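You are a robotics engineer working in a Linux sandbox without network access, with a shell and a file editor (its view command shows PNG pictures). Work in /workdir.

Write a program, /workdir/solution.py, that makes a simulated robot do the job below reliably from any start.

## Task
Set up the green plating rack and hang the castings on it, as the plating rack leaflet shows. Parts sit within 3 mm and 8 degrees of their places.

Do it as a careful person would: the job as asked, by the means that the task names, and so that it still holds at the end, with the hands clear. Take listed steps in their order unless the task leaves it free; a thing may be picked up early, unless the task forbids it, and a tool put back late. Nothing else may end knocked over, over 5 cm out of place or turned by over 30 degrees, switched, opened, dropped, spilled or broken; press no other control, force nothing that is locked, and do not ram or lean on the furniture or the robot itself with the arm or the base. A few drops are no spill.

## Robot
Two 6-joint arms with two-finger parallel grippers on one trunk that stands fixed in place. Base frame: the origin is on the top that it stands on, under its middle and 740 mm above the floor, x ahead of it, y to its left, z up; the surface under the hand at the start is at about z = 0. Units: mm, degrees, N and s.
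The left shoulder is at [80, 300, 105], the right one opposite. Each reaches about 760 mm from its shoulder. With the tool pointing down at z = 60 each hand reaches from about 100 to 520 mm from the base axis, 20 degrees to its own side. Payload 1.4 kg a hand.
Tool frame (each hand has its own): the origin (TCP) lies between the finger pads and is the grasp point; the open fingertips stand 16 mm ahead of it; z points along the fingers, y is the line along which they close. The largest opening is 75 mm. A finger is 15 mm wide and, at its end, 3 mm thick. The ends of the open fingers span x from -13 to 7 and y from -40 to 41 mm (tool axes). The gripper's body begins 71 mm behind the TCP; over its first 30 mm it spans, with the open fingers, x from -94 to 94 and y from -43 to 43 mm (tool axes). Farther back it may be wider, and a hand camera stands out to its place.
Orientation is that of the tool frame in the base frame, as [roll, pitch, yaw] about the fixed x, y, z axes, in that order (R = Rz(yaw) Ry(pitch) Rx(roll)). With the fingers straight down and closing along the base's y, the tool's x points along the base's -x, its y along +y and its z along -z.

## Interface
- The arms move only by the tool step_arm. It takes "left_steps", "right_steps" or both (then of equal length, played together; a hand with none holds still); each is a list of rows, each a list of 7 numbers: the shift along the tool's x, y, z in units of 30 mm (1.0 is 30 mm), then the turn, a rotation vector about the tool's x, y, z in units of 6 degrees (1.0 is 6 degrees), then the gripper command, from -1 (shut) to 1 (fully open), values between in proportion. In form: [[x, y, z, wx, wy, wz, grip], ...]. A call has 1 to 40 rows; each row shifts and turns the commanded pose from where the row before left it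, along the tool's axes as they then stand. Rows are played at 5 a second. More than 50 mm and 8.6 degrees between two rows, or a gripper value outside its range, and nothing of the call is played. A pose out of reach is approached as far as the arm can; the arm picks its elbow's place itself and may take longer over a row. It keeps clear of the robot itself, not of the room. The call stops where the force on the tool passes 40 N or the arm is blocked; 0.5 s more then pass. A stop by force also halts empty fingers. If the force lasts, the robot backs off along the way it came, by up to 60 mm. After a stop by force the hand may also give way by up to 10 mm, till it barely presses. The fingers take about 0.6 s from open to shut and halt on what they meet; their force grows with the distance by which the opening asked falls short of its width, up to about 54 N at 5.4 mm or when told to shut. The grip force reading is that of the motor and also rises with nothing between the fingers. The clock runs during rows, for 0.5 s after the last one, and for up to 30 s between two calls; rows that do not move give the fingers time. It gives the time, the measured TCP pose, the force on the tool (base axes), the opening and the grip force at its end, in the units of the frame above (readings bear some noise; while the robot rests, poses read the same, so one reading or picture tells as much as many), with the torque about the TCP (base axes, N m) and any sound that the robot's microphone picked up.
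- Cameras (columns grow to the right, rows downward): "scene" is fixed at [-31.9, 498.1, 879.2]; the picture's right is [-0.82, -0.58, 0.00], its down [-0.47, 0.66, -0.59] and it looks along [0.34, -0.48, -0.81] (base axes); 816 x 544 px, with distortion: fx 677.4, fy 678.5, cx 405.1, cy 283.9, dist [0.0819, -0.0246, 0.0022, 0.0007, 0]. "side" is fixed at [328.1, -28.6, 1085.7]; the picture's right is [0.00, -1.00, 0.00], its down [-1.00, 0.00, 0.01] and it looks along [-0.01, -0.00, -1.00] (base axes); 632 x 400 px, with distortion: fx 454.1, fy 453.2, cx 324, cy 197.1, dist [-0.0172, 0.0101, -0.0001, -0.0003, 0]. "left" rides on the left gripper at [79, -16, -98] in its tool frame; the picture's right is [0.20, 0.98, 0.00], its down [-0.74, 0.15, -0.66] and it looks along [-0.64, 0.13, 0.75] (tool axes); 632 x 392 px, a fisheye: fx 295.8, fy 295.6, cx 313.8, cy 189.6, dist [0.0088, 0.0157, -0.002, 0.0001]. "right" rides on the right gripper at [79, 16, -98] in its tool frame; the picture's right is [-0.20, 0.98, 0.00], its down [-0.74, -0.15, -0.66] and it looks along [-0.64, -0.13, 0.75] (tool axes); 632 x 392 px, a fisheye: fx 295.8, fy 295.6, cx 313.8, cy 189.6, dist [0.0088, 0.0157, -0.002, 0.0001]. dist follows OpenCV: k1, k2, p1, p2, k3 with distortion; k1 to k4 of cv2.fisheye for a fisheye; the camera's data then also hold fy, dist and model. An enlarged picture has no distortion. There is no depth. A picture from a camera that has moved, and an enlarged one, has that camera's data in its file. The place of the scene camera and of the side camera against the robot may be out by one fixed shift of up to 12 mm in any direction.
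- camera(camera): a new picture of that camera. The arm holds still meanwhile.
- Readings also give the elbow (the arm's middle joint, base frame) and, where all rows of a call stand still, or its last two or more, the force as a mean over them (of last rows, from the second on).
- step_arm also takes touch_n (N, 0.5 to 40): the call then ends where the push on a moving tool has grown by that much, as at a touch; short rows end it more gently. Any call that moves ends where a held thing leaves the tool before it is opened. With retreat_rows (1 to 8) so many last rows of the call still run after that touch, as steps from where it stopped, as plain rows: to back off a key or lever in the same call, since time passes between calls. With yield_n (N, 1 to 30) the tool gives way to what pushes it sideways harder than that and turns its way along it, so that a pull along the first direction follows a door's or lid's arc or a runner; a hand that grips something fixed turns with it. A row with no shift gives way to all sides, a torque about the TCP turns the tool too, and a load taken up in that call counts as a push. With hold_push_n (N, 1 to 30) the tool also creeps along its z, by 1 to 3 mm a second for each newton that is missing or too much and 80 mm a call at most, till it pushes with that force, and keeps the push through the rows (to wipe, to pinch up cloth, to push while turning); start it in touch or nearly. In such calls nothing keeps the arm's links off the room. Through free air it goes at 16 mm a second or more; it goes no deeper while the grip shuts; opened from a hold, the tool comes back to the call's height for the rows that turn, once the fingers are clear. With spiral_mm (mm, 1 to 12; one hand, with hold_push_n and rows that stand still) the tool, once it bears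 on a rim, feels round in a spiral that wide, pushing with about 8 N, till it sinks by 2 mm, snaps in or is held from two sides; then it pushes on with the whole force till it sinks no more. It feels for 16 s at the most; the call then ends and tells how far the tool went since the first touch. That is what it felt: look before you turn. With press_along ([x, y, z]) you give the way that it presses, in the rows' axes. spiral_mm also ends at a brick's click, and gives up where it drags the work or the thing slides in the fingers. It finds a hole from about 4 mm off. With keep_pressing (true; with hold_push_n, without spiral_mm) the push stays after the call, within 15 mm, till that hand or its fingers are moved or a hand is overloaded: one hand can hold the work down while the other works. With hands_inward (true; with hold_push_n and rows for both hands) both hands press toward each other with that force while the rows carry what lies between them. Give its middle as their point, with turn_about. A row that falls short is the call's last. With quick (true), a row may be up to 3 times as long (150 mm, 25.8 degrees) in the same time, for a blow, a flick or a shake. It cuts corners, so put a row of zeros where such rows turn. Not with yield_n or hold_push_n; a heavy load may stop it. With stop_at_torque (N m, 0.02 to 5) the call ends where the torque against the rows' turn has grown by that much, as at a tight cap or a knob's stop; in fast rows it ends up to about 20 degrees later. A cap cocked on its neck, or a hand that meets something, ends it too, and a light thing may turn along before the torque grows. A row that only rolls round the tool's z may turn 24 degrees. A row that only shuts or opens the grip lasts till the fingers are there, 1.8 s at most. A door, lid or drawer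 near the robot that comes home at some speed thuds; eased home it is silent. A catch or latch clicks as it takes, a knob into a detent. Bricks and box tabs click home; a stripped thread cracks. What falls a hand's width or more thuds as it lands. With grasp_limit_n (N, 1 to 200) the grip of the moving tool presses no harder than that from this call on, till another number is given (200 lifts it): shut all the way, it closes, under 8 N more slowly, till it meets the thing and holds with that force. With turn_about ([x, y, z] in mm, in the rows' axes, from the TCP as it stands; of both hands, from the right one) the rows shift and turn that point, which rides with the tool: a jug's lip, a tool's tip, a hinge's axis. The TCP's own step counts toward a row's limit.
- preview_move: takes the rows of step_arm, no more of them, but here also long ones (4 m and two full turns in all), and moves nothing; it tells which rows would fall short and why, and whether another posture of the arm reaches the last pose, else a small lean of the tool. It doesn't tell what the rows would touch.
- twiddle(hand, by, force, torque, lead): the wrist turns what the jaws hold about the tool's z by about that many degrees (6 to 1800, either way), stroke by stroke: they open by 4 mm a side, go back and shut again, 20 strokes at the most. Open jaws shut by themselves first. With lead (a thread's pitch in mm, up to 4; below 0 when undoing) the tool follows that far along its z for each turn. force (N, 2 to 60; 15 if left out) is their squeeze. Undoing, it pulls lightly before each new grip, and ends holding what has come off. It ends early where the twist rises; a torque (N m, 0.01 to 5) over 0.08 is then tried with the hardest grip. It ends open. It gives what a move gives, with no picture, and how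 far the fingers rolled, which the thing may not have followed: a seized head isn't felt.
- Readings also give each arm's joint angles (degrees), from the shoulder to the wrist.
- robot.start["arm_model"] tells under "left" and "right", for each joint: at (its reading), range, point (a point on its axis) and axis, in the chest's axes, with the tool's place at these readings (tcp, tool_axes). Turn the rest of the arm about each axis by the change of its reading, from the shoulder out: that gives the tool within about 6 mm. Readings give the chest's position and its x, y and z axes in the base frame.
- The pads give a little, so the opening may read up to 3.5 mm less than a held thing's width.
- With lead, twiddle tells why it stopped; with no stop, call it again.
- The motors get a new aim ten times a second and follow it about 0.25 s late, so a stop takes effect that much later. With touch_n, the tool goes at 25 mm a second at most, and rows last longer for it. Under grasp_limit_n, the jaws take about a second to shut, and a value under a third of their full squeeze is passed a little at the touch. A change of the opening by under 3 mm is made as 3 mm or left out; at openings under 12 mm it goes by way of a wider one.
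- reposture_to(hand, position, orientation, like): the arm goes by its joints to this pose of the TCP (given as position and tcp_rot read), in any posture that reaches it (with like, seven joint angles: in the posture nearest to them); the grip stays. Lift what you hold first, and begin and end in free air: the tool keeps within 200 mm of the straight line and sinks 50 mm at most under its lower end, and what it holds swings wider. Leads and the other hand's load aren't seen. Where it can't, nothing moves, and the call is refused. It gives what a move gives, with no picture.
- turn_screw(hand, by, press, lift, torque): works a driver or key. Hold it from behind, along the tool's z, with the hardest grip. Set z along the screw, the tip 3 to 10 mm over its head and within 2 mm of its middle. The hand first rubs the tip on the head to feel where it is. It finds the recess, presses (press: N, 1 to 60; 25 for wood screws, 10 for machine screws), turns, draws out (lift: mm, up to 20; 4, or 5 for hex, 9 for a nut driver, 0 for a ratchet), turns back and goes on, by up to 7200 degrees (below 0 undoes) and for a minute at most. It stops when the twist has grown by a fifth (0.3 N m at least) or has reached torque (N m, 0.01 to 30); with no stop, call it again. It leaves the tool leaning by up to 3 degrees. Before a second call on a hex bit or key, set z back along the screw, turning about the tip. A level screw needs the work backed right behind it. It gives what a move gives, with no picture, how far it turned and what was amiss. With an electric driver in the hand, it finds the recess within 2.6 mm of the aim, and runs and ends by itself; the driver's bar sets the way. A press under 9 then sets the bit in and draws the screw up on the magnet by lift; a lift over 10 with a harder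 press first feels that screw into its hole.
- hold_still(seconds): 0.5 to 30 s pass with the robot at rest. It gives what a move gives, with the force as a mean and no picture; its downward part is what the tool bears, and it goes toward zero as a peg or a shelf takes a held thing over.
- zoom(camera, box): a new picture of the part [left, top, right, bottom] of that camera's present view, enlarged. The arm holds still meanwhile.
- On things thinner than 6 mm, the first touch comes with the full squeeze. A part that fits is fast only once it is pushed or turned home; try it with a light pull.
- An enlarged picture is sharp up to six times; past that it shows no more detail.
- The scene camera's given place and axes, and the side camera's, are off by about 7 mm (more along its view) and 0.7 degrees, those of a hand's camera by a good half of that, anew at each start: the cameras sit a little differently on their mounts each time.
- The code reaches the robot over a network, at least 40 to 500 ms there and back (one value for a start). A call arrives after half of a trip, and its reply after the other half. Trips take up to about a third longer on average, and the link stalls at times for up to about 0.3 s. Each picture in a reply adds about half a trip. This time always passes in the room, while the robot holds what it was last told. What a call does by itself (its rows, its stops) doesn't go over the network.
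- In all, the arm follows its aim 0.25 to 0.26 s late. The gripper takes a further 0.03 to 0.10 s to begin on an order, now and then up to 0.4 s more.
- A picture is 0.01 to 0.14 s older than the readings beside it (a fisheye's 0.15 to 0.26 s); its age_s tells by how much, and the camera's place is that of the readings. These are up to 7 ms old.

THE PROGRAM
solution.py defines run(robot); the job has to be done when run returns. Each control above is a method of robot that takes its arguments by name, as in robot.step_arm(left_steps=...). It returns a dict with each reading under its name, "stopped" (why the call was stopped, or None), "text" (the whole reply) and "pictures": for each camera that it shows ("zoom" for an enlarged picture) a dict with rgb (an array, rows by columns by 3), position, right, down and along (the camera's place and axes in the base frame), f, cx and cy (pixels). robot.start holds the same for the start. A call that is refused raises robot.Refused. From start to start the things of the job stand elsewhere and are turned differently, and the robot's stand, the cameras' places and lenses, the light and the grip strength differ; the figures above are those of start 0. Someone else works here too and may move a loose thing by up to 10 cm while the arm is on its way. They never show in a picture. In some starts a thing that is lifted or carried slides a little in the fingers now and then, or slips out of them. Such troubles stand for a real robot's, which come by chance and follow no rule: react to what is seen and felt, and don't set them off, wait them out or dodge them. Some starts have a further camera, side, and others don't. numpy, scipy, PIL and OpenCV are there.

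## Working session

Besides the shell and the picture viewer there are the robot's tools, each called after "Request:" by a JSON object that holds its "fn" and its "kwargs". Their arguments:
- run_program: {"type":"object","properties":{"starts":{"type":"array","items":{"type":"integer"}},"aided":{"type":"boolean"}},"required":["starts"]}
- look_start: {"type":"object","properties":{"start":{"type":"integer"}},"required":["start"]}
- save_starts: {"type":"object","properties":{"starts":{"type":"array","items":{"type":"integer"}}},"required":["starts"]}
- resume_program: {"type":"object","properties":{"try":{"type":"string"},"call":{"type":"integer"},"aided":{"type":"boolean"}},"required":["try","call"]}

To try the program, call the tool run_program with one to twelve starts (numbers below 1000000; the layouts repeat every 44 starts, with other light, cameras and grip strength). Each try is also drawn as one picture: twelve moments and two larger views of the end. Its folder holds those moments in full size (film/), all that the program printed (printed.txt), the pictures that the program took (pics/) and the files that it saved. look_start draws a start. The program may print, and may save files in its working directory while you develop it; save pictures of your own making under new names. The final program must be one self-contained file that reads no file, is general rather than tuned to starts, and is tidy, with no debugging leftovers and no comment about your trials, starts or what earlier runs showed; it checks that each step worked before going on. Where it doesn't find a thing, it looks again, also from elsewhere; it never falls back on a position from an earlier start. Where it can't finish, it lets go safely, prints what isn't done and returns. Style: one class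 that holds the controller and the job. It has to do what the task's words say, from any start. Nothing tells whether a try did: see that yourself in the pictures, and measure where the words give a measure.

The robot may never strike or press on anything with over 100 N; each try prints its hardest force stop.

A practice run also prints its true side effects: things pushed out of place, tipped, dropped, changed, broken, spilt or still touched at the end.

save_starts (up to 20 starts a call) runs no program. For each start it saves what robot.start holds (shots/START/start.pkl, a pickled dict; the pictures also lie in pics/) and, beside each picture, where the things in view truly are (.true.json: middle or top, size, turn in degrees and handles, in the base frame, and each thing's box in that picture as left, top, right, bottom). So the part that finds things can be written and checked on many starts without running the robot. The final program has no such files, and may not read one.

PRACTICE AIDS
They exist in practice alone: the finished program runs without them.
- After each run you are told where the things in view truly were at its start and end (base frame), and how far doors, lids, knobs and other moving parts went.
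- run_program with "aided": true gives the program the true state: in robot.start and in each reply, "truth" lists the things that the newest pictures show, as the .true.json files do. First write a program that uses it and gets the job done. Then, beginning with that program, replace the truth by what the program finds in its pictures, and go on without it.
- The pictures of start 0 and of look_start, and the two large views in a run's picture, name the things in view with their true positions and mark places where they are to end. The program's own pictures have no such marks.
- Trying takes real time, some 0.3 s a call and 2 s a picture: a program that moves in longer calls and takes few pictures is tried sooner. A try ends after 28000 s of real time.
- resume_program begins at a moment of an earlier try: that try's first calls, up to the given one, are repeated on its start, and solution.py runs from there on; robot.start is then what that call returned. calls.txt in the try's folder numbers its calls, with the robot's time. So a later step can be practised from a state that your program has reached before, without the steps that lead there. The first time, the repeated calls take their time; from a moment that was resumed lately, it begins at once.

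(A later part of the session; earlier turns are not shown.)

```bash
cd /workdir && sed -n 216,452p src/p4.py
```

```text
    def calibrate_arm(self, arm):
        sightings = 0
        for q in self.viewpoints(arm):
            try:
                self.travel(arm, q, 75)
                if arm.mount_cov[2, 2] > .5 ** 2:
                    self.sight_fingers(arm)
                self.sight_rack(arm)
                sightings += 1
            except Setback as setback:
                print(setback)
            if sightings == 5:
                break
        self.park(arm)

    def gauged_view(self, name):
        """A fixed camera's view of the rack, with the camera's pose measured against it; None if that fails."""
        view = self.look_at(name, apply(self.rack.pose, SHAPES['frame'].balls[:, :3]), 30)
        cov = spread([8, 8, 10, .6, .6, .6], inv(self.rack.pose) @ view.pose)
        found = fit(view, self.gauge_shape(), self.rack.pose, cov, self.masked(view, self.rack, *self.seated('bar')))
        view.pose = self.rack.pose @ inv(found.pose) @ view.pose
        return view if found.score > .5 and found.count > 200 else None

    # ------------------------------------------------------------ finding the loose parts

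    def loose(self, kind):
        return [thing for thing in self.things if thing.kind == kind and not thing.seat]

    def seated(self, kind):
        return [thing for thing in self.things if thing.kind == kind and thing.seat]

    def missing(self, kind):
        return sum(seat.kind == kind for seat in self.seats) - sum(thing.kind == kind for thing in self.things)

    def is_wanted(self, kind, pose):
        """Whether a part seen there would be a new one, at a place that the hands have not found empty twice."""
        return (self.missing(kind) > 0 and all(norm((thing.pose - pose)[:3, 3]) > 15 for thing in self.loose(kind))
                and sum(norm(place - pose[:3, 3]) < 10 for place in self.empty_places) < 2)

    def note(self, kind, pose):
        self.things.append(Bag(kind=kind, pose=pose, seat=None, on_rack=None))

    def forget(self, thing):
        self.things = [other for other in self.things if other is not thing]
        self.in_doubt = True
        if thing.seat:
            thing.seat.thing = None

    def top_under(self, point):
        """The height of the tray, of the rack's plate or of the table at a point."""
        tops = [(tray.pose, [80, 76], 12.) for tray in self.loose('tray')] + [(self.rack.pose, [85, 125], 4.)]
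        return next((top for pose, half, top in tops if (abs(apply(inv(pose), point)[:2]) < half).all()), 0.)

    def identify(self, view, kind, blob):
        """The pose in which a part of this kind explains a patch best."""
        shape, hidden, top = SHAPES[kind], self.masked(view), self.top_under(blob.middle)
        pixel, guesses = project(view, blob.middle), []
        if kind == 'bar':
            spare = max(0, 231 - blob.length) / 2
            turns = [frame(rz=blob.heading + 90) @ frame(y=shift) for shift in {0, -spare, spare}]
        else:
            turns = [frame(rz=yaw) for yaw in range(0, 360 if kind == 'hook' else 180, 15)]
        for number, rest in enumerate(resting(kind)):
            in_slot = kind in RADIUS and number == 0 and top == 12
            for turn in turns[:1] if kind in RADIUS and number else turns:
                pose = frame(z=5 if in_slot else top) @ turn @ rest
                middle = pose[:3, :3] @ shape.edges[:, :3].mean(0) + [0, 0, pose[2, 3]]
                guesses.append(frame(*(ground(view, pixel, middle[2]) - middle)) @ pose)
        found = best_fit(view, shape, guesses, [4, 4, 1, 1.5, 1.5, 3 if kind == 'bar' else 9], hidden)
        if kind == 'bar':
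            turned = frame(*found.pose[:3, 3], rz=180) @ frame(*-found.pose[:3, 3]) @ found.pose
            found.pose = max(found.pose, turned, key=lambda pose: support(view, SHAPES['prongs'], pose, hidden))
        return found

    def tray_guesses(self, wide):
        """Where the tray may have got to, going by its gold hoops or else by its outline."""
        gold = [blob.middle for blob in self.warm_blobs(wide) if blob.gold]
        gold = np.array([at for at in gold if sum(norm(at - other) < 135 for other in gold) > 2])
        if len(gold) < 3:
            return [slide(wide, SHAPES['tray'], tray.pose @ frame(rz=turn), spread([50, 50, .1, .1, .1, .1]),
                          self.masked(wide))[1] for tray in self.loose('tray') for turn in range(-30, 31, 6)]
        along = np.linalg.svd(gold - gold.mean(0))[2][0]
        middle = ground(wide, project(wide, gold.mean(0)), 22) * [1, 1, 0]
        return [frame(*middle, rz=np.degrees(np.arctan2(along[1], along[0])) + flip) @ frame(shift, 4)
                for flip in (0, 180) for shift in (0, -20, 20)]

    def find_tray(self, wide):
        """Finds the tray, first where it was last, and the hoops that stand in its slots."""
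        for guesses in filter(None, ([tray.pose for tray in self.loose('tray')], self.tray_guesses(wide))):
            view = self.look_at(wide.name, np.vstack([apply(guess, SHAPES['tray'].hulls[0]) for guess in guesses]), 20)
            found = best_fit(view, SHAPES['tray'], guesses, [3, 3, .7, .2, .2, 3], self.masked(view))
            if found.count < 90:
                return
            if found.score > .75:
                break
        else:
            return
        ways = [found.pose, found.pose @ frame(rz=180)]
        if not self.loose('tray'):
            self.note('tray', max(ways, key=lambda way: sum(support(view, SHAPES[kind], way @ slot, view.hidden)
                                                            for kind, slot in TRAY_SLOTS)))
        tray = self.loose('tray')[0]
        pose = max(ways, key=lambda way: way[:, 0] @ tray.pose[:, 0])
        if wide.name in self.fixed or norm((pose - tray.pose)[:3, 3]) > 15:
            tray.pose = pose
        for kind, slot in TRAY_SLOTS:
            if self.is_wanted(kind, pose @ slot):
                hidden = self.masked(view)
                found = fit(view, SHAPES[kind], pose @ slot, spread([1, 1.5, .7, .1, .1, .1]), hidden)
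                if found.score > .45 and found.count > 40 and stands_out(view, SHAPES[kind], found.pose, hidden):
                    self.note(kind, found.pose)

    def silver_blobs(self, wide):
        """Where silver hoops were set down, and small patches that are lighter and no warmer than what is around."""
        size = 2 * int(8 * wide.f / norm((wide.pose - self.rack.pose)[:3, 3])) + 1
        light = ndimage.white_tophat(tint(wide, 'silver'), size) > .13
        cool = tint(wide, 'copper') < cv2.blur(tint(wide, 'copper'), (4 * size, 4 * size)) + .005
        patches = ndimage.binary_closing(light & cool & (self.masked(wide) == 0), np.ones((size * 2 // 3,) * 2))
        return ([Bag(middle=pose[:3, 3], heading=0., length=36., width=36.) for kind, pose in self.set_aside
                 if kind == 'large hoop' and sample(wide.hidden, project(wide, pose[None, None, :3, 3]), 1) == 0]
                + [blob for blob in blobs(wide, patches, 10) if 22 < blob.length < 70 and norm(blob.middle) < 600])

    def warm_blobs(self, wide):
        found = [blob for blob in blobs(wide, (tint(wide, 'copper') > .22) & (self.masked(wide) == 0), 10)
                 if 14 < blob.length < 110]
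        for blob in found:
            red, green, blue = blob.rgb
            blob.hue = (green - blue) / (red - blue)
            blob.gold = blob.hue > .56
        return [blob for blob in found if blob.hue > .18]

    def find_parts(self, wide):
        """Adds the parts that a wide view shows and that are not known yet."""
        if self.missing('medium hoop') or self.missing('large hoop'):
            self.find_tray(wide)
        self.map_clutter()
        green = (tint(wide, 'green') > .14) & (self.masked(wide, margin=3) == 0)
        leads = [(blob, ['bar']) for blob in blobs(wide, green, 9) if 110 < blob.length < 300 and blob.width < 60]
        leads += [(blob, ['medium hoop'] if blob.gold else ['ring', 'hook']) for blob in self.warm_blobs(wide)]
        if any(tried.kind == 'large hoop' for tried in self.tries):
            leads += [(blob, ['large hoop']) for blob in self.silver_blobs(wide)]
        for blob, kinds in sorted(leads, key=lambda lead: self.clutter_at(lead[0].middle)):
            if not any(self.missing(kind) for kind in kinds) or self.clutter_at(blob.middle) > 22:
                continue
            ends = apply(frame(*blob.middle, rz=blob.heading), CORNERS * [blob.length / 2, blob.width / 2, 0])
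            view = self.look_at(wide.name, ends, 35)
            kind, found = max(((kind, self.identify(view, kind, blob)) for kind in kinds), key=lambda x: x[1].score)
            whole = len(outline(view, SHAPES[kind], found.pose, np.zeros_like(view.hidden))[0])
            if found.score > .62 and found.count > .6 * whole and self.is_wanted(kind, found.pose) \
                    and stands_out(view, SHAPES[kind], found.pose, self.masked(view)):
                self.note(kind, found.pose)

    def clutter_at(self, point):
        """How deep a point lies within things that are not the job's."""
        cell = np.round((point[:2] - MAP_LOW) / MAP_CELL).astype(int)
        return self.clutter_depth[tuple(cell)] if ((cell >= 0) & (cell < self.clutter_depth.shape)).all() else np.inf

    def seen_cells(self, masks):
        return np.any([sample(np.uint8(mask), project(view, MAP_CELLS)) > 0 for view, mask in zip(self.overviews, masks)], 0)

    def map_walls(self):
        """Takes a wall to stand wherever the bare table is seen to end at a wide, plain surface."""
        bare = ndimage.binary_opening(self.seen_cells(view.bare for view in self.overviews), np.ones((5, 5)))
        plain = ndimage.binary_opening(self.seen_cells(view.plain for view in self.overviews), np.ones((13, 13)))
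        sides = ConvexHull(np.vstack([HOME_GROUND, MAP_CELLS[bare][:, :2]])).equations
        beyond = MAP_CELLS[..., :2] @ sides[:, :2].T + sides[:, 2]
        strips = np.where(abs(beyond.max(-1) - 90) < 80, beyond.argmax(-1), -1)
        self.walls = sides[[plain[strips == k].sum() > .15 * (strips == k).sum() for k in range(len(sides))]]

    def map_clutter(self):
        """Maps where no fixed camera sees the bare table: leaflets, walls and whatever else stands about."""
        self.map_walls()
        for view in self.overviews:
            paint(view, [CORNERS * [88, 128, 5]], self.rack.pose, view.known)
            for thing in self.things:
                view.known |= grown(paint(view, SHAPES[thing.kind].hulls, thing.pose), 4)
        bare = self.seen_cells(view.bare for view in self.overviews)
        self.open_table = ndimage.binary_erosion(ndimage.binary_closing(bare, np.ones((8, 8))), iterations=2)
        taken = self.seen_cells(view.taken & (view.known == 0) for view in self.overviews)
        clutter = cv2.morphologyEx((taken & ~bare).astype(np.uint8), cv2.MORPH_OPEN, np.ones((2, 2), np.uint8))
        clutter = ndimage.binary_fill_holes(cv2.morphologyEx(clutter, cv2.MORPH_CLOSE, np.ones((5, 5), np.uint8)))
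        clutter = ndimage.binary_opening(clutter, np.ones((4, 4)))
        if clutter.any():
            inside = ndimage.distance_transform_edt(clutter) * MAP_CELL
            outside, nearest = ndimage.distance_transform_edt(~clutter, return_indices=True)
            labels = ndimage.label(clutter)[0]
            self.clutter_depth = inside - outside * MAP_CELL
            self.clutter_tall = np.isin(labels, labels[inside > 36])[tuple(nearest)] & (MAP_CELLS[..., 0] > 130)

    def overview(self, name):
        """A fixed camera's whole view, which is kept for the map."""
        wide = self.wide_views(name)[0]
        wide.bare, wide.taken, wide.plain = table_and_clutter(wide)
        wide.known = wide.hidden.copy()
        self.overviews = self.overviews[-5:] + [wide]
        return wide

    def survey(self):
        """Looks afresh, from one stance of the arms after another, until every loose part is known."""
        self.things = [thing for thing in self.things if thing.seat or thing.kind not in PARTS]
        self.overviews, self.in_doubt = [], False
        stances = [(75, 0, self.fixed), (-45, 45, [*self.fixed, 'left', 'right']), (0, 0, ['left', 'right', *self.fixed]),
                   (-75, 75, ['left', 'right']), (40, -40, ['left', 'right', *self.fixed])]
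        for left, right, names in stances:
            self.park(self.arms[0], left)
            self.park(self.arms[1], right)
            wides = {name: [self.overview(name)] for name in names if name in self.fixed}
            if len(self.overviews) == len(self.fixed):
                self.check_rack()
            for name in names:
                for wide in wides.get(name) or self.wide_views(name):
                    self.find_parts(wide)
                    if not any(self.missing(kind) for kind in PARTS):
                        self.map_clutter()
                        return
        self.empty_places = []

    def raise_arm(self, arm):
        self.get_in_step(arm)
        self.sight_fingers(arm)
        self.drive(arm, [arm.q + [0, -22, 0, 0, 0, 0], PARKED - [0, 0, 15, 0, 0, 0], PARKED])

    def get_ready(self):
        """Finds the rack, and calibrates the arms and the cameras on it."""
        for name in self.fixed:
            self.overview(name)
        self.map_walls()
        self.find_rack()
        self.things = [self.rack]
        for arm in self.arms:
            self.calibrate_arm(arm)
        self.park(self.arms[0], 75)
        for name in self.fixed:
            if view := self.gauged_view(name):
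                self.fixed[name] = view.pose
```

```bash
cd /workdir && ./w.sh 26.5 539 562 130 | grep -v travel; echo ...;  ./w.sh 26.5 563 910 130 | grep -E "\->|REVIEW|shift_c|grip|before|PRINT| is \[| part |survey" | grep -v settle | cut -c1-120; echo; echo == 8; ./w.sh 26.8 238 246; ./w.sh 26.8 254 260 200; ./w.sh 26.8 348 357 160 | head -24
```

```text
[539] fit#381 rack green .89 n212 [.62 1.07 1.97 -.12 -.22 .25]
[539] fit#382 at_rack large hoop .89 n207 [-.12 .64 -.11 0 -.01 -.]
[539] fit#383 refit large hoop .60 n50 [.17 .16 .34 0 -.04 .]
[539] plan large hoop
[539] -> right [391 -83 23.] grasp [0 6 27 113 -113 25.] via (array([485., -160., 18.]), 0) 11.7
[539] pick right large hoop 
[543] fit#384 part large hoop .71 n98 [390.2 -83 23 .5]
[543] CORRECT right [391 -101 44.] [.4 -.2 -.3] [0 0 -.]
[543] is [382.0, -91.0, 23.0, -91.0, 0]
[545] fit#385 part large hoop .84 n92 [389.8 -83.6 22.7 .5]
[545] is [382.0, -91.0, 23.0, -91.0, 0]
[546] settle 0 [-.1 .5 -.8 0 .1 .] -> [-.1 .5 -.8 0 .1 .] F [1.1, .1, 1.9]
[547] grip 0 6.1 
[548] set_down right
[550] settle 0 [-.4 -.1 -.2 0 -.1 -.2] -> [-.4 -.1 -.2 0 -.1 -.2] F [-.6, -.8, 1.1]
[553] TOUCH -2.1 [.7 .9 1.9 -.1 0 .2] F [2.7, -.3, 8.7]
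[554] grip 21.0 21.3 
[555] plan large hoop
[555] -> right [484 -160 18.] grasp [-8 0 8 0 135 .] via False 6.1
[555] pick right large hoop 
[558] fit#386 part large hoop .18 n163 [473.2 -167.2 12.8 .]
[558] fit#387 part large hoop .24 n155 [469.3 -163.8 13.6 -1.2]
[558] is [453.0, -174.0, 11.0, -92.0, 65]
[558] !! pick the large hoop is not where it was
[558] PRINT the large hoop is not where it was
[558] recover
[559] survey
...
[692] -> right [459 -165 18.] grasp [-8 0 8 0 135 .] via False 6.6
[695] fit#549 part large hoop .22 n129 [458.1 -162.9 16.7 10.1]
[695] fit#550 part large hoop .29 n130 [462.6 -163.2 14.6 13.7]
[695] is [453.0, -174.0, 11.0, -92.0, 65]
[695] PRINT the large hoop is not where it was
[696] survey
[717] -> right [459 -165 18.] grasp [-7 0 9 0 141 .] via False 8.6
[720] fit#583 part large hoop .24 n135 [460.2 -163.5 16.8 10.]
[720] fit#584 part large hoop .26 n128 [454.1 -165.6 20 15.1]
[720] is [453.0, -174.0, 11.0, -92.0, 65]
[720] PRINT the large hoop is not where it was
[721] survey
[864] PRINT no large hoop can be taken
[868] REVIEW large hoop [-.1 .6 -.1] 9 yaw 9 s0.83 TRUE [-1.4 .4 .4 12 36.]
[868] REVIEW large hoop [-1 .7 -.] 1 yaw 1 s0.85 TRUE [-.9 .4 -.6 1 23.]
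[868] REVIEW large hoop [-1 .7 .] 1 yaw 1 s0.82 TRUE [-1.6 .4 .4 0 4.]
[868] shift_casting large hoop
[875] grip 0 35.0 
[879] before [0 -1.1 -.2 -.2 0 -.2] TRUE [-1.2 -4.6 3.4 2 39.]
[880] grip 46.0 46.0 TRUE [-.4 .5 .4 5 54.]
[887] REVIEW large hoop [-.5 .7 .] 9 yaw 9 s0.83 TRUE [-1.4 .4 -.6 17 68.]
[887] REVIEW large hoop [-1 .7 -.1] 2 yaw 1 s0.89 TRUE [-.9 .4 -.6 1 23.]
[887] REVIEW large hoop [-1.1 .9 .] 1 yaw -0 s0.84 TRUE [-1.6 .4 -.6 0 4.]
[887] shift_casting large hoop
[895] grip 0 35.0 
[900] before [0 -.3 -.8 .8 0 -.3] TRUE [-1.3 -2.6 1.4 5 72.]
[901] grip 46.0 46.0 TRUE [-1.4 .4 .4 36 86.]
[908] REVIEW large hoop [-.7 .8 .1] 1 yaw -0 s0.83 TRUE [-1.4 .4 .4 36 86.]
[908] REVIEW large hoop [-1.1 .6 .] 2 yaw 1 s0.86 TRUE [-.9 .4 -.6 1 23.]
[908] REVIEW large hoop [-1.2 .9 .1] 1 yaw -1 s0.83 TRUE [-1.6 .4 -.6 0 4.]
[908] survey

== 8
[238] fit#164 rack green .94 n523 [-1.84 2.19 -4.41 .5 .49 .01]
[238] fit#165 rack green .94 n524 [-1.85 2.12 -4.45 .5 .51 .01]
[239] fit#166 rack green .95 n486 [-.34 .42 .4 .04 .05 .07]
[239] fit#167 at_rack ring .77 n145 [.52 -.77 -.34 -.01 -.01 -.]
[239] fit#168 refit ring 1.00 n72 [0 .02 .03 0 .02 -.04]
[239] plan ring
[239] -> left [150 -190 12.] grasp [-7 0 9 0 141 .] via False 8.4
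[239] pick left ring 
[239] travel right
[241] travel left
[243] fit#169 part ring .88 n135 [149.3 -191.6 28.2 9.]
[243] is [139.0, -192.0, 12.0, 98.0, 0]
[243] !! pick the ring is not where it was
[243] PRINT the ring is not where it was
[243] recover
[244] survey
[244] travel left
[246] travel right
[254] fit#187 identify ring v110side .47 n119 [157 163.2 11.7 122.9]
[254] fit#188 identify hook v110side .98 n164 [153.4 163.4 6.6 -64.1]
[254] plan ring
[254] -> left [150 -190 12.] grasp [-7 0 8 0 135 .] via False 10.4
[254] pick left ring 
[254] travel right
[256] travel left
[258] text ['left : row 13 (row 13: the arm would meet the other arm; short by 6.0 mm and .0 degrees)']
[258] !! travel the left arm stopped: a row fell short
[258] !! pick the left arm stopped: a row fell short
[258] PRINT the left arm stopped: a row fell short
[258] recover
[258] survey
[258] travel left
[348] fit#266 gauged_view green v144side .98 n768 [-.93 -.79 .46 .04 -.09 -.14]
[348] REVIEW ring [.5 .2 -.] 2 yaw -2 s0.79 TRUE [.7 .7 0 0 13.]
[348] REVIEW ring [1.2 .4 -.] 1 yaw 1 s0.83 TRUE [.5 .6 0 0 13.]
[348] REVIEW ring [-.8 .8 -.] 1 yaw 1 s0.83 TRUE [-.7 1.5 0 0 7.]
[348] REVIEW ring [-1.2 .4 -.2] 2 yaw -2 s0.85 TRUE [-1.9 .5 0 -1 7.]
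[348] plan medium hoop
[348] -> left [270 -158 20.] grasp [-8 0 9 0 135 .] via False 8.0
[348] pick left medium hoop 
[348] travel right
[350] travel left
[353] fit#281 part medium hoop .67 n87 [269.6 -160.1 25.8 2.6]
[353] CORRECT left [263 -159 29.] [.9 1.6 -6.1] [.1 .4 -1.1]
[353] is [260.0, -164.0, 20.0, -89.0, 0]
[354] text ["left : row 8 (row 8: the arm would meet the robot's body; short by 5.0 mm and .0 degrees)"]
[354] !! pick the left arm stopped: a row fell short
[354] PRINT the left arm stopped: a row fell short
[354] recover
[356] survey
[356] travel left
[356] travel right
[357] !! travel no clear way for the left arm
[357] !! survey no clear way for the left arm
[357] PRINT no clear way for the left arm
[357] recover
```

```bash
cd /workdir && grep -n "def link_balls" -A16 src/p*.py; grep -n "def hand_balls" -B1 -A14 src/p1.py; grep -n "^JOINTS" -A8 src/p0.py; cat > a13.py <<'E'
from v import *
D=pickle.load(open(rundir('26.8')+'/dbg.pkl','rb'));j=job(D);a=j.arms[0]
print(a.q,a.body_room,j.arm_room,j.body_gap(a,a.q))
import re
for l in open(rundir('26.8')+'/calls.txt').read().split('\n')[352:357]: print(l[:200])
dr=[m for m in D['mv'] if m[0]=='drive']
for i,(m,n) in enumerate(zip(dr,dr[1:])):
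    pass
last={}
for m in dr:
    nm=m[1]
    if nm in last and abs(last[nm]-m[2]).max()>2 and nm=='left':
        q=m[2];qr=last['right'];print('jump to',q,'right',qr, chain(1,q)[-1][:3,3])
        B=j.body_balls(a,q,chain(1,q)[-1],75,0);R=j.body_balls(j.arms[1],qr,chain(-1,qr)[-1],75,0)
        for O,t in((R,'right'),(MAST,'mast')):
            G=cdist(B[:,:3],O[:,:3])-B[:,3:]-O[:,3];k=np.unravel_index(G.argmin(),G.shape);print('  ',t,G.min().round(),k[0]-len(B),B[k[0]].round(),k[1]-len(O),O[k[1]].round())
    last[nm]=m[6]
E
python3 a13.py; python3 v.py r26.5 s400 386 549
```

```text
src/p1.py:163:def link_balls(frames):
src/p1.py-164-    """Balls that cover an arm from its foot to its wrist."""
src/p1.py-165-    at = frames[:, :3, 3]
src/p1.py-166-    spine = [at[0] * [1, 1, .4], at[1], at[2], apply(frames[2], [-60, 0, 50]), at[3], at[4]]
src/p1.py-167-    return np.array([[*(a + (b - a) * k), 50] for a, b in zip(spine, spine[1:])
src/p1.py-168-                     for k in np.linspace(0, 1, 2 + int(norm(b - a) / 45))])
src/p1.py-169-
src/p1.py-170-
src/p1.py-171-def box_distance(points, half):
src/p1.py-172-    outside = abs(points) - half
src/p1.py-173-    return norm(np.maximum(outside, 0), axis=-1) + np.minimum(outside.max(-1), 0)
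src/p1.py-174-
src/p1.py-175-
src/p1.py-176-def gap_to(shape, pose, balls, enough):
src/p1.py-177-    """The least distance from the balls to a shape, or `enough` where it is more."""
src/p1.py-178-    points = (balls[:, :3] - pose[:3, 3]) @ pose[:3, :3]
src/p1.py-179-    near = box_distance(points - shape.middle, shape.half) - balls[:, 3] < enough + shape.half.max() / 5
148-@functools.lru_cache
149:def hand_balls(side, opening):
150-    """Balls (x, y, z, radius) that cover the hand, with a margin that grows away from the fingertips."""
151-    balls = []
152-    for z in (15.3, 11.5, 7, 1, -6, -15, -25, -36, -44, -52, -64):
153-        low, high, inner, outer = (np.interp(-z, -FINGER[:, 0], FINGER[:, k]) for k in range(1, 5))
154-        margin = FINGER_ROUNDING + .08 * (16 - z)
155-        balls += [[x, way * (opening / 2 + y), z, margin] for way in (-1, 1) for y in (inner, outer)
156-                  for x in np.linspace(low, high, 2 + int((high - low) / (7 + 2 * margin)))]
157-    balls += [[x, y, -74, 20] for x in np.linspace(-83, -4, 5) for y in np.linspace(-32, 32, 4)]
158-    balls += [[-44, 0, z, 42] for z in (-105, -135, -166)] + [[-82, 0, -97, 27]]
159-    balls += [[-15 + 103 * k, -18 * side * k, -120 + 12 * k, 16] for k in np.linspace(0, .8, 6)]
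160-    return np.array(balls + [[88, -18 * side, -108, 24]])
161-
162-
163-def link_balls(frames):
22:JOINTS = [((60, 300, 104.9), 2), ((20, 0, 0), 1), ((0, 0, 264), 1), ((-60, 0, 245), 1), ((0, 0, 74), 0),
23-          ((0, 0, 0), 2)]  # each joint's offset from the one before, and its axis
24-TCP = np.array([44, 0, 166.27])
25-LOWEST = np.array([-148., -88, 25, -88, -84, -118])
26-HIGHEST = np.array([148., 118, 175, 88, 84, 118])
27-
28-
29-def unit(v):
30-    v = np.asarray(v, float)
[-78.26  45.42  57.7   65.99 -45.11 -78.9 ] 160.23996511258875 66.0 152.23996511258875
353 763.4 s zoom
354 765.8 s step_arm
355 766.6 s reposture_to
356 769.0 s step_arm
357 771.1 s step_arm
jump to [ -92.     49.66   50.85   79.56  -45.01 -107.91] right [ 15.11 -25.03  84.8   80.12   0.39  -0.9 ] [ 131.   -189.09   68.9 ]
   right -8.0 -66 [  93. -251.  123.    7.] -20 [  79. -295.  105.   50.]
   mast 41.0 -8 [ 49. -19. 319.  50.] -17 [-63.   0. 270.  32.]
jump to [ -89.38   46.29   54.28   75.78  -39.21 -103.7 ] right [ -1.16 -25.23  84.71  79.94  -0.03  -0.39] [ 137.3 -186.9   72.6]
   right 6.0 -66 [ 104. -248.  131.    7.] -20 [  80. -300.  105.   50.]
   mast 58.0 -8 [ 63.  -9. 330.  50.] -17 [-63.   0. 270.  32.]
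jump to [ -91.53   49.28   51.17   78.68  -44.8  -107.3 ] right [ 15.11 -25.25  85.26  79.8    0.49  -0.6 ] [ 134.3  -190.49   70.3 ]
   right -7.0 -66 [  96. -252.  125.    7.] -20 [  79. -295.  105.   50.]
   mast 44.0 -8 [ 52. -18. 320.  50.] -17 [-63.   0. 270.  32.]
jump to [-78.35  46.36  59.48  62.11 -45.12 -79.3 ] right [-15.37 -25.12  84.6   80.12   1.48   1.21] [ 246.8  -173.5    59.19]
   right 36.0 -23 [ 110. -200.   72.   24.] -21 [  70. -303.   73.   50.]
   mast 104.0 -11 [109.  62. 309.  50.] -18 [-52.   0. 240.  32.]
```

View /workdir/m.png

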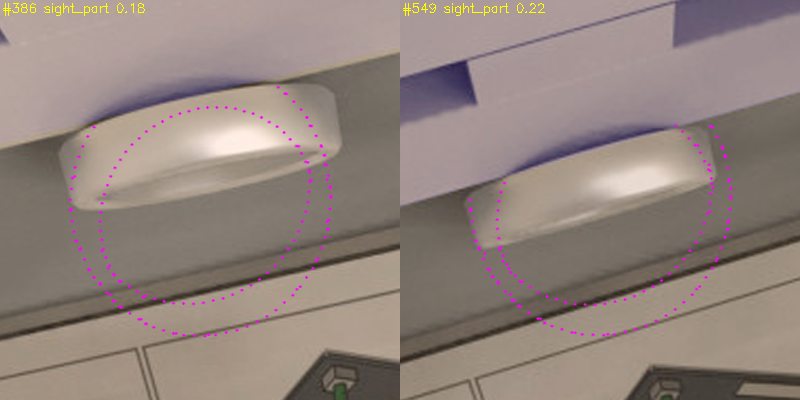

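```bash
cd /workdir && cat ed.py; cat src/over.txt; for s in 1 6 9; do echo "== $s"; ./sm.sh 26.$s 110 1500; done; python3 - <<'E'
import pickle,numpy as np
for n in range(0,32,2):
    p=pickle.load(open(f'shots/{n}/start.pkl','rb'))['pictures']
    print(n,np.round(p['scene']['position']),np.round(p['side']['position']) if 'side' in p else None,end='; ')
E
```

```text
import glob
def rep(a,b,n=1):
    hit=[f for f in glob.glob('/workdir/src/*') if a in open(f).read()]
    assert len(hit)==1,(len(hit),a[:70]);s=open(hit[0]).read();assert n==0 or s.count(a)==n,(s.count(a),a[:70]);open(hit[0],'w').write(s.replace(a,b))
def span(a,z,b):
    hit=[f for f in glob.glob('/workdir/src/p*') if a in open(f).read()];assert len(hit)==1,(len(hit),a[:70])
    s=open(hit[0]).read();assert s.count(a)==1,a;i=s.index(a);j=s.index(z,i+1) if z else len(s);open(hit[0],'w').write(s[:i]+b+s[j:])
def over(v,items,size=420,crop=True,hidden=None,txt=''):
    hd=v.hidden if hidden is None else hidden
    U=[outline(v,s,T,hd)[1] for s,T in items];h,w=v.rgb.shape[:2];lo=np.zeros(2);n=max(h,w)
    if crop and items:
        a=np.clip(project(v,apply(items[0][1],items[0][0].hulls.reshape(-1,3))),0,[w,h]);n=min(n,np.ptp(a,axis=0).max()*1.35+16);lo=(a.min(0)+a.max(0)-n)/2
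    z=size/n;g=(255*(v.rgb[...,::-1]/255.)**.7).astype(np.uint8);g[...,0][hd>0]=g[...,0][hd>0]*.7+60
    im=cv2.warpAffine(g,np.array([[z,0,-z*lo[0]],[0,z,-z*lo[1]]]),(size,size if crop and items else int(h*z)),flags=cv2.INTER_CUBIC)
    for u in U:
        for x in u: cv2.circle(im,tuple(((x-lo)*z*8).round().astype(int)),6,(255,0,255),-1,16,3)
    cv2.putText(im,txt,(2,12),0,.42,(0,255,255));return im
def tile(ims,n):
    h=max(i.shape[0] for i in ims);w=max(i.shape[1] for i in ims);M=np.zeros((h*((len(ims)+n-1)//n),w*n,3),np.uint8)
    for k,i in enumerate(ims): M[k//n*h:k//n*h+i.shape[0],k%n*w:k%n*w+i.shape[1]]=i
    return M
== 1
[122] -> left [420 358 9.] via (([260., 240., 9.]), -30) 12.6; [135] TOUCH 2.7 [-1 0 -2.5 .2 0 -.2]; [520] turn_hook hook; [533] -> right [474 -114 6.] via (([260., -120., 6.]), -90) 17.7; [536] no clear way for the right arm; [543] -> right [474 -114 6.] via (([215., -120., 6.]), -90) 19.2; [557] TOUCH -2.6 [.4 0 2.8 -.4 .2 .1]; [589] turn_hook hook; 

== 6
[476] shift_casting large; [496] -> left [257 -19 6.] via (([215., -80., 6.]), -90) 9.7; [510] TOUCH 5.0 [1.1 1.2 -5 -.2 .7 -.3]; [546] turn_hook hook; [560] -> left [218 217 6.] via (([260., 240., 6.]), 150) 13.1; [566] text ['the left forearm leant on something, up to 13 N', 'stopped in row 5 (left hand): the arm was bloc; [574] -> right [218 217 6.] via (([170., 160., 6.]), -60) 16.7; [590] TOUCH 1.2 [1.5 1.1 -1 -.5 .6 .1]; [623] turn_hook hook; 

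== 9
[148] text ['left : row 5 (row 5:  the other arm; short by 6.0 mm and .0)']; [170] text ['left : row 4 (row 4:  the other arm; short by 5.0 mm and 1.0)']; [223] text ["left : row 7 (row 7:  the robot's body; short by 4.0 mm and .0)"]; [238] -> right [93 -19 12.] via (([170., ., 12.]), 90) 6.7; [253] TOUCH -1.0 [-.3 0 1 -.2 .4 .2]; [283] -> right [92 -60 12.] via (([170., -40., 12.]), 120) 5.4; [296] TOUCH -1.6 [-1 .9 1.4 -.5 .2 .1]; [323] -> right [148 -233 12.] via (([170., -240., 12.]), 90) 12.5; [336] TOUCH -1.1 [-.2 .1 1.1 0 .4 .1]; [368] shift_casting ring; [389] text ['left : row 15 (row 15: joint 4 at its end (1 is at the shoulder); short by 17.0 mm and 4.0)']; [427] BLOCKED [-2.7 0 -.8 -.5 .1 .1] T[-1.6 1 3.4 -1]; [431] BLOCKED [-3.8 .7 1 -.5 .5 .3] T[-1.6 1 2.4 -1]; [514] shift_casting ring; [530] shift_casting medium; [666] -> right [125 144 6.] via (([215., -40., 6.]), 30) 10.0; [683] TOUCH -.5 [0 .9 .5 0 .2 -.1]; [718] turn_hook hook; [731] -> left [264 198 6.] via (([305., 280., 6.]), 150) 11.7; [744] TOUCH 1.5 [-.5 .6 -1.5 -.1 .1 .3]; [775] turn_hook hook; 

0 [-32. 498. 879.] [ 328.  -29. 1086.]; 2 [-129.  159. 1351.] [ 447. -132. 1031.]; 4 [-152.  607.  792.] [ 205.  -76. 1066.]; 6 [421. 552. 891.] [-314.  600.  512.]; 8 [-353.  642. 1101.] [  53.   44. 1061.]; 10 [-198.  588.  813.] [-252. -253. 1376.]; 12 [ 507.  784. 1080.] [-56.  82. 996.]; 14 [-248.  533.  767.] [-235.   66. 1342.]; 16 [-268.  571.  763.] [ 193. -122. 1116.]; 18 [-179.  722.  979.] [ 151.  -44. 1060.]; 20 [-115.  511.  944.] [ 255. -182. 1092.]; 22 [ -44. -235. 1370.] [ 602.  267. 1370.]; 24 [ -2. 524. 818.] [ 216.   37. 1082.]; 26 [-80.  10. 615.] [ 390.   22. 1073.]; 28 [ 182. -152. 1063.] [-50. 506. 900.]; 30 [-80. 569. 892.] [   4.    5. 1079.]; 
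```

```bash
cd /workdir && cat > a13.py <<'E'
from v import *
for r in sys.argv[1:]:
  D=pickle.load(open(rundir(r)+'/dbg.pkl','rb'));j=job(D);print(r,[a.body_room for a in j.arms],j.arm_room,[a.bumps for a in j.arms])
  last={}
  for m in [m for m in D['mv'] if m[0]=='drive']:
    nm=m[1];a=j.arms[nm=='right'];o=j.other(a)
    if nm in last and abs(last[nm]-m[2]).max()>2:
        q=m[2];qr=last[o.name];print(nm,'from',last[nm].round(),'to',q.round(),'other',qr.round(), chain(a.side,q)[-1][:3,3].round())
        B=j.body_balls(a,q,chain(a.side,q)[-1],75,0);R=j.body_balls(o,qr,chain(o.side,qr)[-1],75,0);F=SHAPES['frame'].balls
        for O,t in((R,'other'),(MAST,'mast'),(np.c_[apply(j.rack.pose,F[:,:3]),F[:,3]],'rack')):
            G=cdist(B[:,:3],O[:,:3])-B[:,3:]-O[:,3];k=np.unravel_index(G.argmin(),G.shape)
            if G.min()<70: print('  ',t,G.min().round(),k[0]-len(B),B[k[0]].round(),k[1]-len(O),O[k[1]].round())
        b=a.bumps;a.bumps=[];print('   body',j.body_gap(a,q).round(),'clutter',j.clutter_gap(B[:-12],True).round());a.bumps=b
    last[nm]=m[6]
E
python3 a13.py 26.6 26.9; ./w.sh 26.6 560 568 250; ./w.sh 26.9 388 390 200 | tail -8 | head -4
```

```text
26.6 [12.0, 12.0] 30.0 [[array([-33.94,  14.22, 122.3 ,  69.18,   1.14,   1.19])], []]
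left from [ 6.  8. 91. 48. 65. 59.] to [ 6.  8. 92. 46. 65. 58.] other [ -1. -24.  94.  70. -27. -41.] [460. 205. 225.]
   rack 28.0 -251 [428. 182. 211.   1.] -8 [464. 188. 208.   7.]
   body 152.0 clutter 60.0
26.9 [np.float64(81.95494906140357), 12.0] 54.0 [[], []]
left from [-83.  30.  88.  14.  -5.  -5.] to [-83.  31.  90.  11.  -5.  -6.] other [ -6. -25.  85.  80.  -0.  -0.] [ 139. -241.   61.]
   other -18.0 -98 [  85. -280.  167.    6.] -18 [  61. -300.  145.   50.]
   body 74.0 clutter -4.0
left from [ 60. -25.  85.  80.  -1.   0.] to [ 40. -30.  52.  79.  20.   5.] other [  9. -25. 110.  80.   0.   0.] [206. 354. 492.]
   body 92.0 clutter -4.0
[560] fit#448 rack green .91 n299 [.91 1.39 -1.1 .24 .06 .09]
[560] fit#449 at_rack hook .87 n83 [.43 -.42 -.03 -.04 1.13 -.02]
[560] fit#450 refit hook .96 n125 [.49 -.02 .47 .11 1.66 -.51]
[560] MISS hook [.7 -.4 1.2] [1.4 2.8] yaw -1 
[560] plan hook
[560] -> left [218 217 6.] grasp [26 13 16 47 -47 81.] via (array([260., 240., 6.]), 150) 13.1
[560] pick left hook 
[561] travel left
[563] fit#451 part hook .99 n91 [217.3 218.2 7.7 -119.8]
[563] CORRECT left [190 203 17.] [.4 -1.3 -1.8] [0 -.1 -.1]
[565] fit#452 part hook .99 n89 [217.2 217.4 7.8 -120.2]
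[566] text ['the left forearm leant on something, up to 13 N', 'stopped in row 5 (left hand): the arm was blocked']
[566] !! pick the left arm stopped: stopped in row 5 (left hand): the arm was blocked
[566] PRINT the left arm stopped: stopped in row 5 (left hand): the arm was blocked
[566] recover
[568] survey
[568] travel left
[388] travel left
[389] text ['left : row 15 (row 15: joint 4 at its end (1 is at the shoulder); short by 17.0 mm and 4.0 degrees)']
[389] !! travel the left arm stopped: a row fell short
[389] !! pick the left arm stopped: a row fell short
```

```bash
cd /workdir && cat > a14.py <<'E'
from v import *
out=[]
for p in sorted(glob.glob('runs/02[3-6]_*/dbg.pkl')):
  D=pickle.load(open(p,'rb'));j=job(D)
  for m in [m for m in D['mv'] if m[0]=='drive']:
    a=j.arms[m[1]=='right'];T=chain(a.side,m[6])[-1];c=apply(T,[88,-18*a.side,-108])
    for s in (1,-1):
        d=norm(c-[60,300*s,np.clip(c[2],0,70)])
        if d<150: out.append((round(d),s==a.side,p[5:15],(c-[60,300*s,0]).round().tolist()))
for o in sorted(out)[:12]: print(o)
D=pickle.load(open(rundir('26.6')+'/dbg.pkl','rb'));j=job(D);a=j.arms[0];q=a.bumps[0];a.bumps=[]
T=j.tool_pose(a,q);B=j.body_balls(a,q,T,30,0);print(chain(1,q)[:,:3,3].round(),T[:3,3],j.body_gap(a,q),j.rack.pose[:3,3])
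for t in j.things:
    g=[gap_to(SHAPES[t.kind],t.pose,b[None],60.) for b in B[-35:]]
    if min(g)<40: print(t.kind,np.round(min(g)),B[-35:][np.argmin(g)].round())
E
python3 a14.py; sed -n 565,568p runs/026_start6/calls.txt; ls runs/026_start6/film; python3 v.py r26.6 s500 451 452
```

```text
(90, True, '026_start3', [12.0, -79.0, 110.0])
(94, True, '026_start3', [13.0, -79.0, 120.0])
(97, True, '026_start6', [97.0, -0.0, 35.0])
(99, True, '026_start6', [99.0, -1.0, 27.0])
(99, True, '026_start6', [99.0, 0.0, 71.0])
(100, False, '026_start8', [-66.0, 71.0, 97.0])
(100, False, '026_start8', [-63.0, 73.0, 96.0])
(100, True, '023_start2', [92.0, -37.0, 82.0])
(100, True, '026_start6', [100.0, 1.0, 71.0])
(101, True, '023_start2', [93.0, -38.0, 83.0])
(102, True, '023_start2', [93.0, -36.0, 91.0])
(108, True, '026_start3', [83.0, -34.0, 130.0])
[[ 60. 300. 105.]
 [ 77. 289. 105.]
 [130. 253. 361.]
 [306. 134. 224.]
 [280. 152. 158.]
 [280. 152. 158.]
 [186. 213.  27.]] [190.19 202.87  22.61] 11.091120408657261 [397.39  80.96   0.  ]
frame 29.0 [289. 146.  78.  27.]
large hoop 9.0 [289. 146.  78.  27.]
bar 3.0 [289. 146.  78.  27.]
bar 39.0 [280. 152. 158.  50.]
large hoop 17.0 [289. 146.  78.  27.]
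565 1178.6 s zoom
566 1180.2 s step_arm
567 1181.0 s reposture_to
568 1183.8 s step_arm
00_0s.png
01_39s.png
02_86s.png
03_149s.png
04_211s.png
05_320s.png
06_453s.png
07_629s.png
08_821s.png
09_1019s.png
10_1193s.png
11_1356s.png
```

```bash
cd /workdir && cat > a15.py <<'E'
from v import *
D=pickle.load(open(rundir('26.6')+'/dbg.pkl','rb'));j=job(D);a=j.arms[0];q=a.bumps[0]
dr=[m for m in D['mv'] if m[0]=='drive']
k=min(range(len(dr)),key=lambda i:norm(dr[i][2]-q))
for m in dr[k-4:k+2]: print(m[1],m[2].round(1),m[4][-1].round(1),m[5].round(1),m[6].round(1))
print([m[6].round() for m in dr[:k] if m[1]=='right'][-1])
T=j.tool_pose(a,q);print(apply(T,[88,-18,-108]))
E
python3 a15.py; grep -n "FINGER\b" -A3 src/p1.py | head -12; grep -n "def hand_shape" -A22 src/p1.py
```

```text
left [-18.7   5.   81.2  54.  -13.5  -8.2] [-19.1   2.3  86.1  49.3 -14.3  -8.1] [-19.7   0.9  86.9  48.2 -14.9  -7.3] [-19.3   2.1  86.   49.4 -14.2  -7.8]
left [-19.3   1.7  86.4  48.8 -14.2  -7.8] [-20.3  -0.8  84.3  53.7 -15.   -8.8] [-20.9  -2.1  83.4  54.4 -15.6  -9.5] [-20.5  -0.9  84.2  53.9 -15.2  -8.8]
left [-20.5  -0.9  84.2  53.9 -15.1  -8.8] [-33.7  10.  117.2  78.2   1.3   0.8] [-33.9  10.8 117.8  78.2   1.4   0.8] [-34.1   9.8 117.3  77.9   1.1   0.2]
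left [-34.1   9.8 117.3  77.9   1.1   0.2] [-33.7  13.6 121.6  70.3   1.2   1.3] [-33.6  14.4 122.2  69.7   1.2   1.3] [-33.7  13.6 121.7  70.3   1.1   1. ]
left [-33.9  14.2 122.3  69.2   1.1   1.2] [-34.    9.7 117.3  77.9   1.    0.1] [-34.6   8.6 116.4  78.6   1.1  -0.6] [-34.    9.7 117.3  77.8   1.1   0.2]
left [-34.    9.7 117.3  77.8   1.1   0.2] [ 75. -25. 110.  80.   0.   0.] [ 75.2 -24.6 110.7  80.   -0.   -0.1] [ 76.  -24.7 109.6  80.5   0.7   0.1]
[ -1. -24.  94.  70. -27. -41.]
[149.55 205.95 157.04]
132:FINGER = np.array([[15.3, -2.9, 5.8, .76, 2.3], [6, -11.8, 6.3, .65, 3.8], [-8, -22.6, 6.2, .8, 6],
133-                   [-22, -34.8, 7, 1.6, 10.1], [-36, -50.2, 6.8, 3.2, 16.4], [-52, -94, 7.3, 3.2, 26],
134-                   [-66, -94, 7.3, 3.2, 27]])
135-FINGER_ROUNDING = .7
--
142:                     1.5, FINGER_ROUNDING) for way in (-1, 1) for pair in zip(FINGER, FINGER[1:])]
143-    shape = union(pieces + [brick([-94, -66, -88], [9, 66, -58])], 'dark')
144-    shape.edges = shape.edges[shape.edges[:, 2] > -33]
145-    return shape
--
153:        low, high, inner, outer = (np.interp(-z, -FINGER[:, 0], FINGER[:, k]) for k in range(1, 5))
154-        margin = FINGER_ROUNDING + .08 * (16 - z)
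139:def hand_shape(opening):
140-    """The hand as its own camera sees it, with the edges of the fingers' ends."""
141-    pieces = [convex([[x, way * (opening / 2 + y), cut[0]] for cut in pair for x in cut[1:3] for y in cut[3:]],
142-                     1.5, FINGER_ROUNDING) for way in (-1, 1) for pair in zip(FINGER, FINGER[1:])]
143-    shape = union(pieces + [brick([-94, -66, -88], [9, 66, -58])], 'dark')
144-    shape.edges = shape.edges[shape.edges[:, 2] > -33]
145-    return shape
146-
147-
148-@functools.lru_cache
149-def hand_balls(side, opening):
150-    """Balls (x, y, z, radius) that cover the hand, with a margin that grows away from the fingertips."""
151-    balls = []
152-    for z in (15.3, 11.5, 7, 1, -6, -15, -25, -36, -44, -52, -64):
153-        low, high, inner, outer = (np.interp(-z, -FINGER[:, 0], FINGER[:, k]) for k in range(1, 5))
154-        margin = FINGER_ROUNDING + .08 * (16 - z)
155-        balls += [[x, way * (opening / 2 + y), z, margin] for way in (-1, 1) for y in (inner, outer)
156-                  for x in np.linspace(low, high, 2 + int((high - low) / (7 + 2 * margin)))]
157-    balls += [[x, y, -74, 20] for x in np.linspace(-83, -4, 5) for y in np.linspace(-32, 32, 4)]
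158-    balls += [[-44, 0, z, 42] for z in (-105, -135, -166)] + [[-82, 0, -97, 27]]
159-    balls += [[-15 + 103 * k, -18 * side * k, -120 + 12 * k, 16] for k in np.linspace(0, .8, 6)]
160-    return np.array(balls + [[88, -18 * side, -108, 24]])
161-
```

View /workdir/runs/026_start6/film/10_1193s.png

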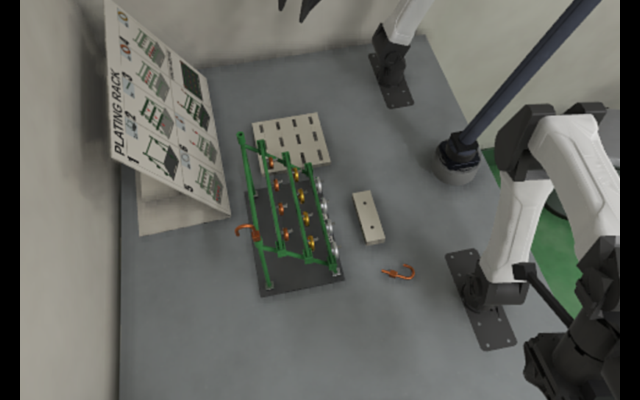

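```bash
cd /workdir && cat >> a15.py <<'E'
for t in j.things:
    P=apply(inv(T)@t.pose,SHAPES[t.kind].hulls.reshape(-1,3));d=norm(P-[-70,0,-100],axis=1)
    if d.min()<75: print(t.kind,np.unique((P[d<d.min()+8]/4).round()*4,axis=0)[:6].tolist())
ims=[]
for p in ('runs/026_start6/film/05_320s.png','runs/026_start6/film/06_453s.png','runs/026_start6/film/07_629s.png','runs/026_start6/film/00_0s.png'): ims.append(cv2.imread(p))
show(ims,2)
E
python3 a15.py | tail -5
```

```text
[149.55 205.95 157.04]
frame [[-108.0, 52.0, -84.0], [-100.0, 52.0, -104.0]]
large hoop [[-120.0, 16.0, -92.0], [-120.0, 16.0, -88.0], [-120.0, 16.0, -84.0], [-120.0, 20.0, -96.0], [-116.0, 16.0, -92.0], [-116.0, 16.0, -88.0]]
bar [[-104.0, 24.0, -88.0], [-100.0, 24.0, -92.0], [-100.0, 24.0, -88.0], [-100.0, 28.0, -92.0], [-100.0, 28.0, -88.0]]
large hoop [[-132.0, -16.0, -104.0], [-132.0, -12.0, -104.0], [-132.0, -8.0, -104.0], [-132.0, -8.0, -100.0], [-132.0, -4.0, -100.0], [-132.0, -4.0, -84.0]]
```

View /workdir/m.png

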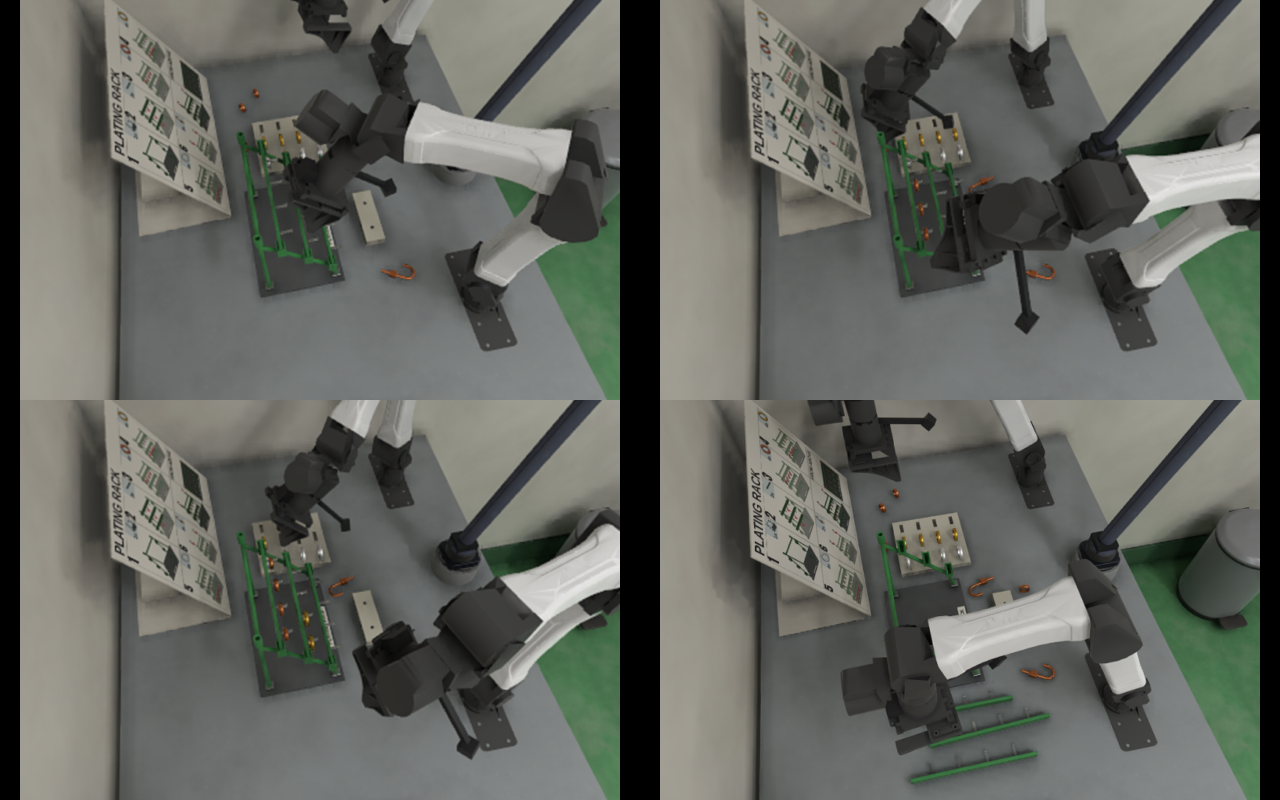

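```bash
cd /workdir && cat > a16.py <<'E'
from v import *
ims=[]
for n,cam,arm in ((6,'scene',0),(12,'scene',0),(12,'scene',1),(0,'side',0),(0,'side',1),(26,'side',0)):
    st=pickle.load(open(f'shots/{n}/start.pkl','rb'));j=PlatingRackJob(Bag(start=st));a=j.arms[arm]
    v=mkview(undist(st['pictures'][cam]));F=chain(a.side,a.q);c=project(v,F[4][:3,3]);r=190*v.f/norm(F[4][:3,3]-v.pose[:3,3]);z=250/r
    im=cv2.warpAffine((255*(v.rgb[...,::-1]/255.)**.55).astype(np.uint8),np.array([[z,0,250-z*c[0]],[0,z,250-z*c[1]]]),(500,500),flags=2)
    for b in j.body_balls(a,a.q,F[-1],75,0):
        if b[3]>22: cv2.circle(im,tuple(((project(v,b[:3])-c)*z+250).astype(int)),int(z*b[3]*v.f/apply(inv(v.pose),b[:3])[2]),(0,255,255),1)
    for d in (50,75,100): cv2.circle(im,tuple(((project(v,apply(F[4],[-d,0,0]))-c)*z+250).astype(int)),3,(255,0,255),-1)
    ims.append(im)
show(ims,3)
E
python3 a16.py
```

```text
(no output)
```

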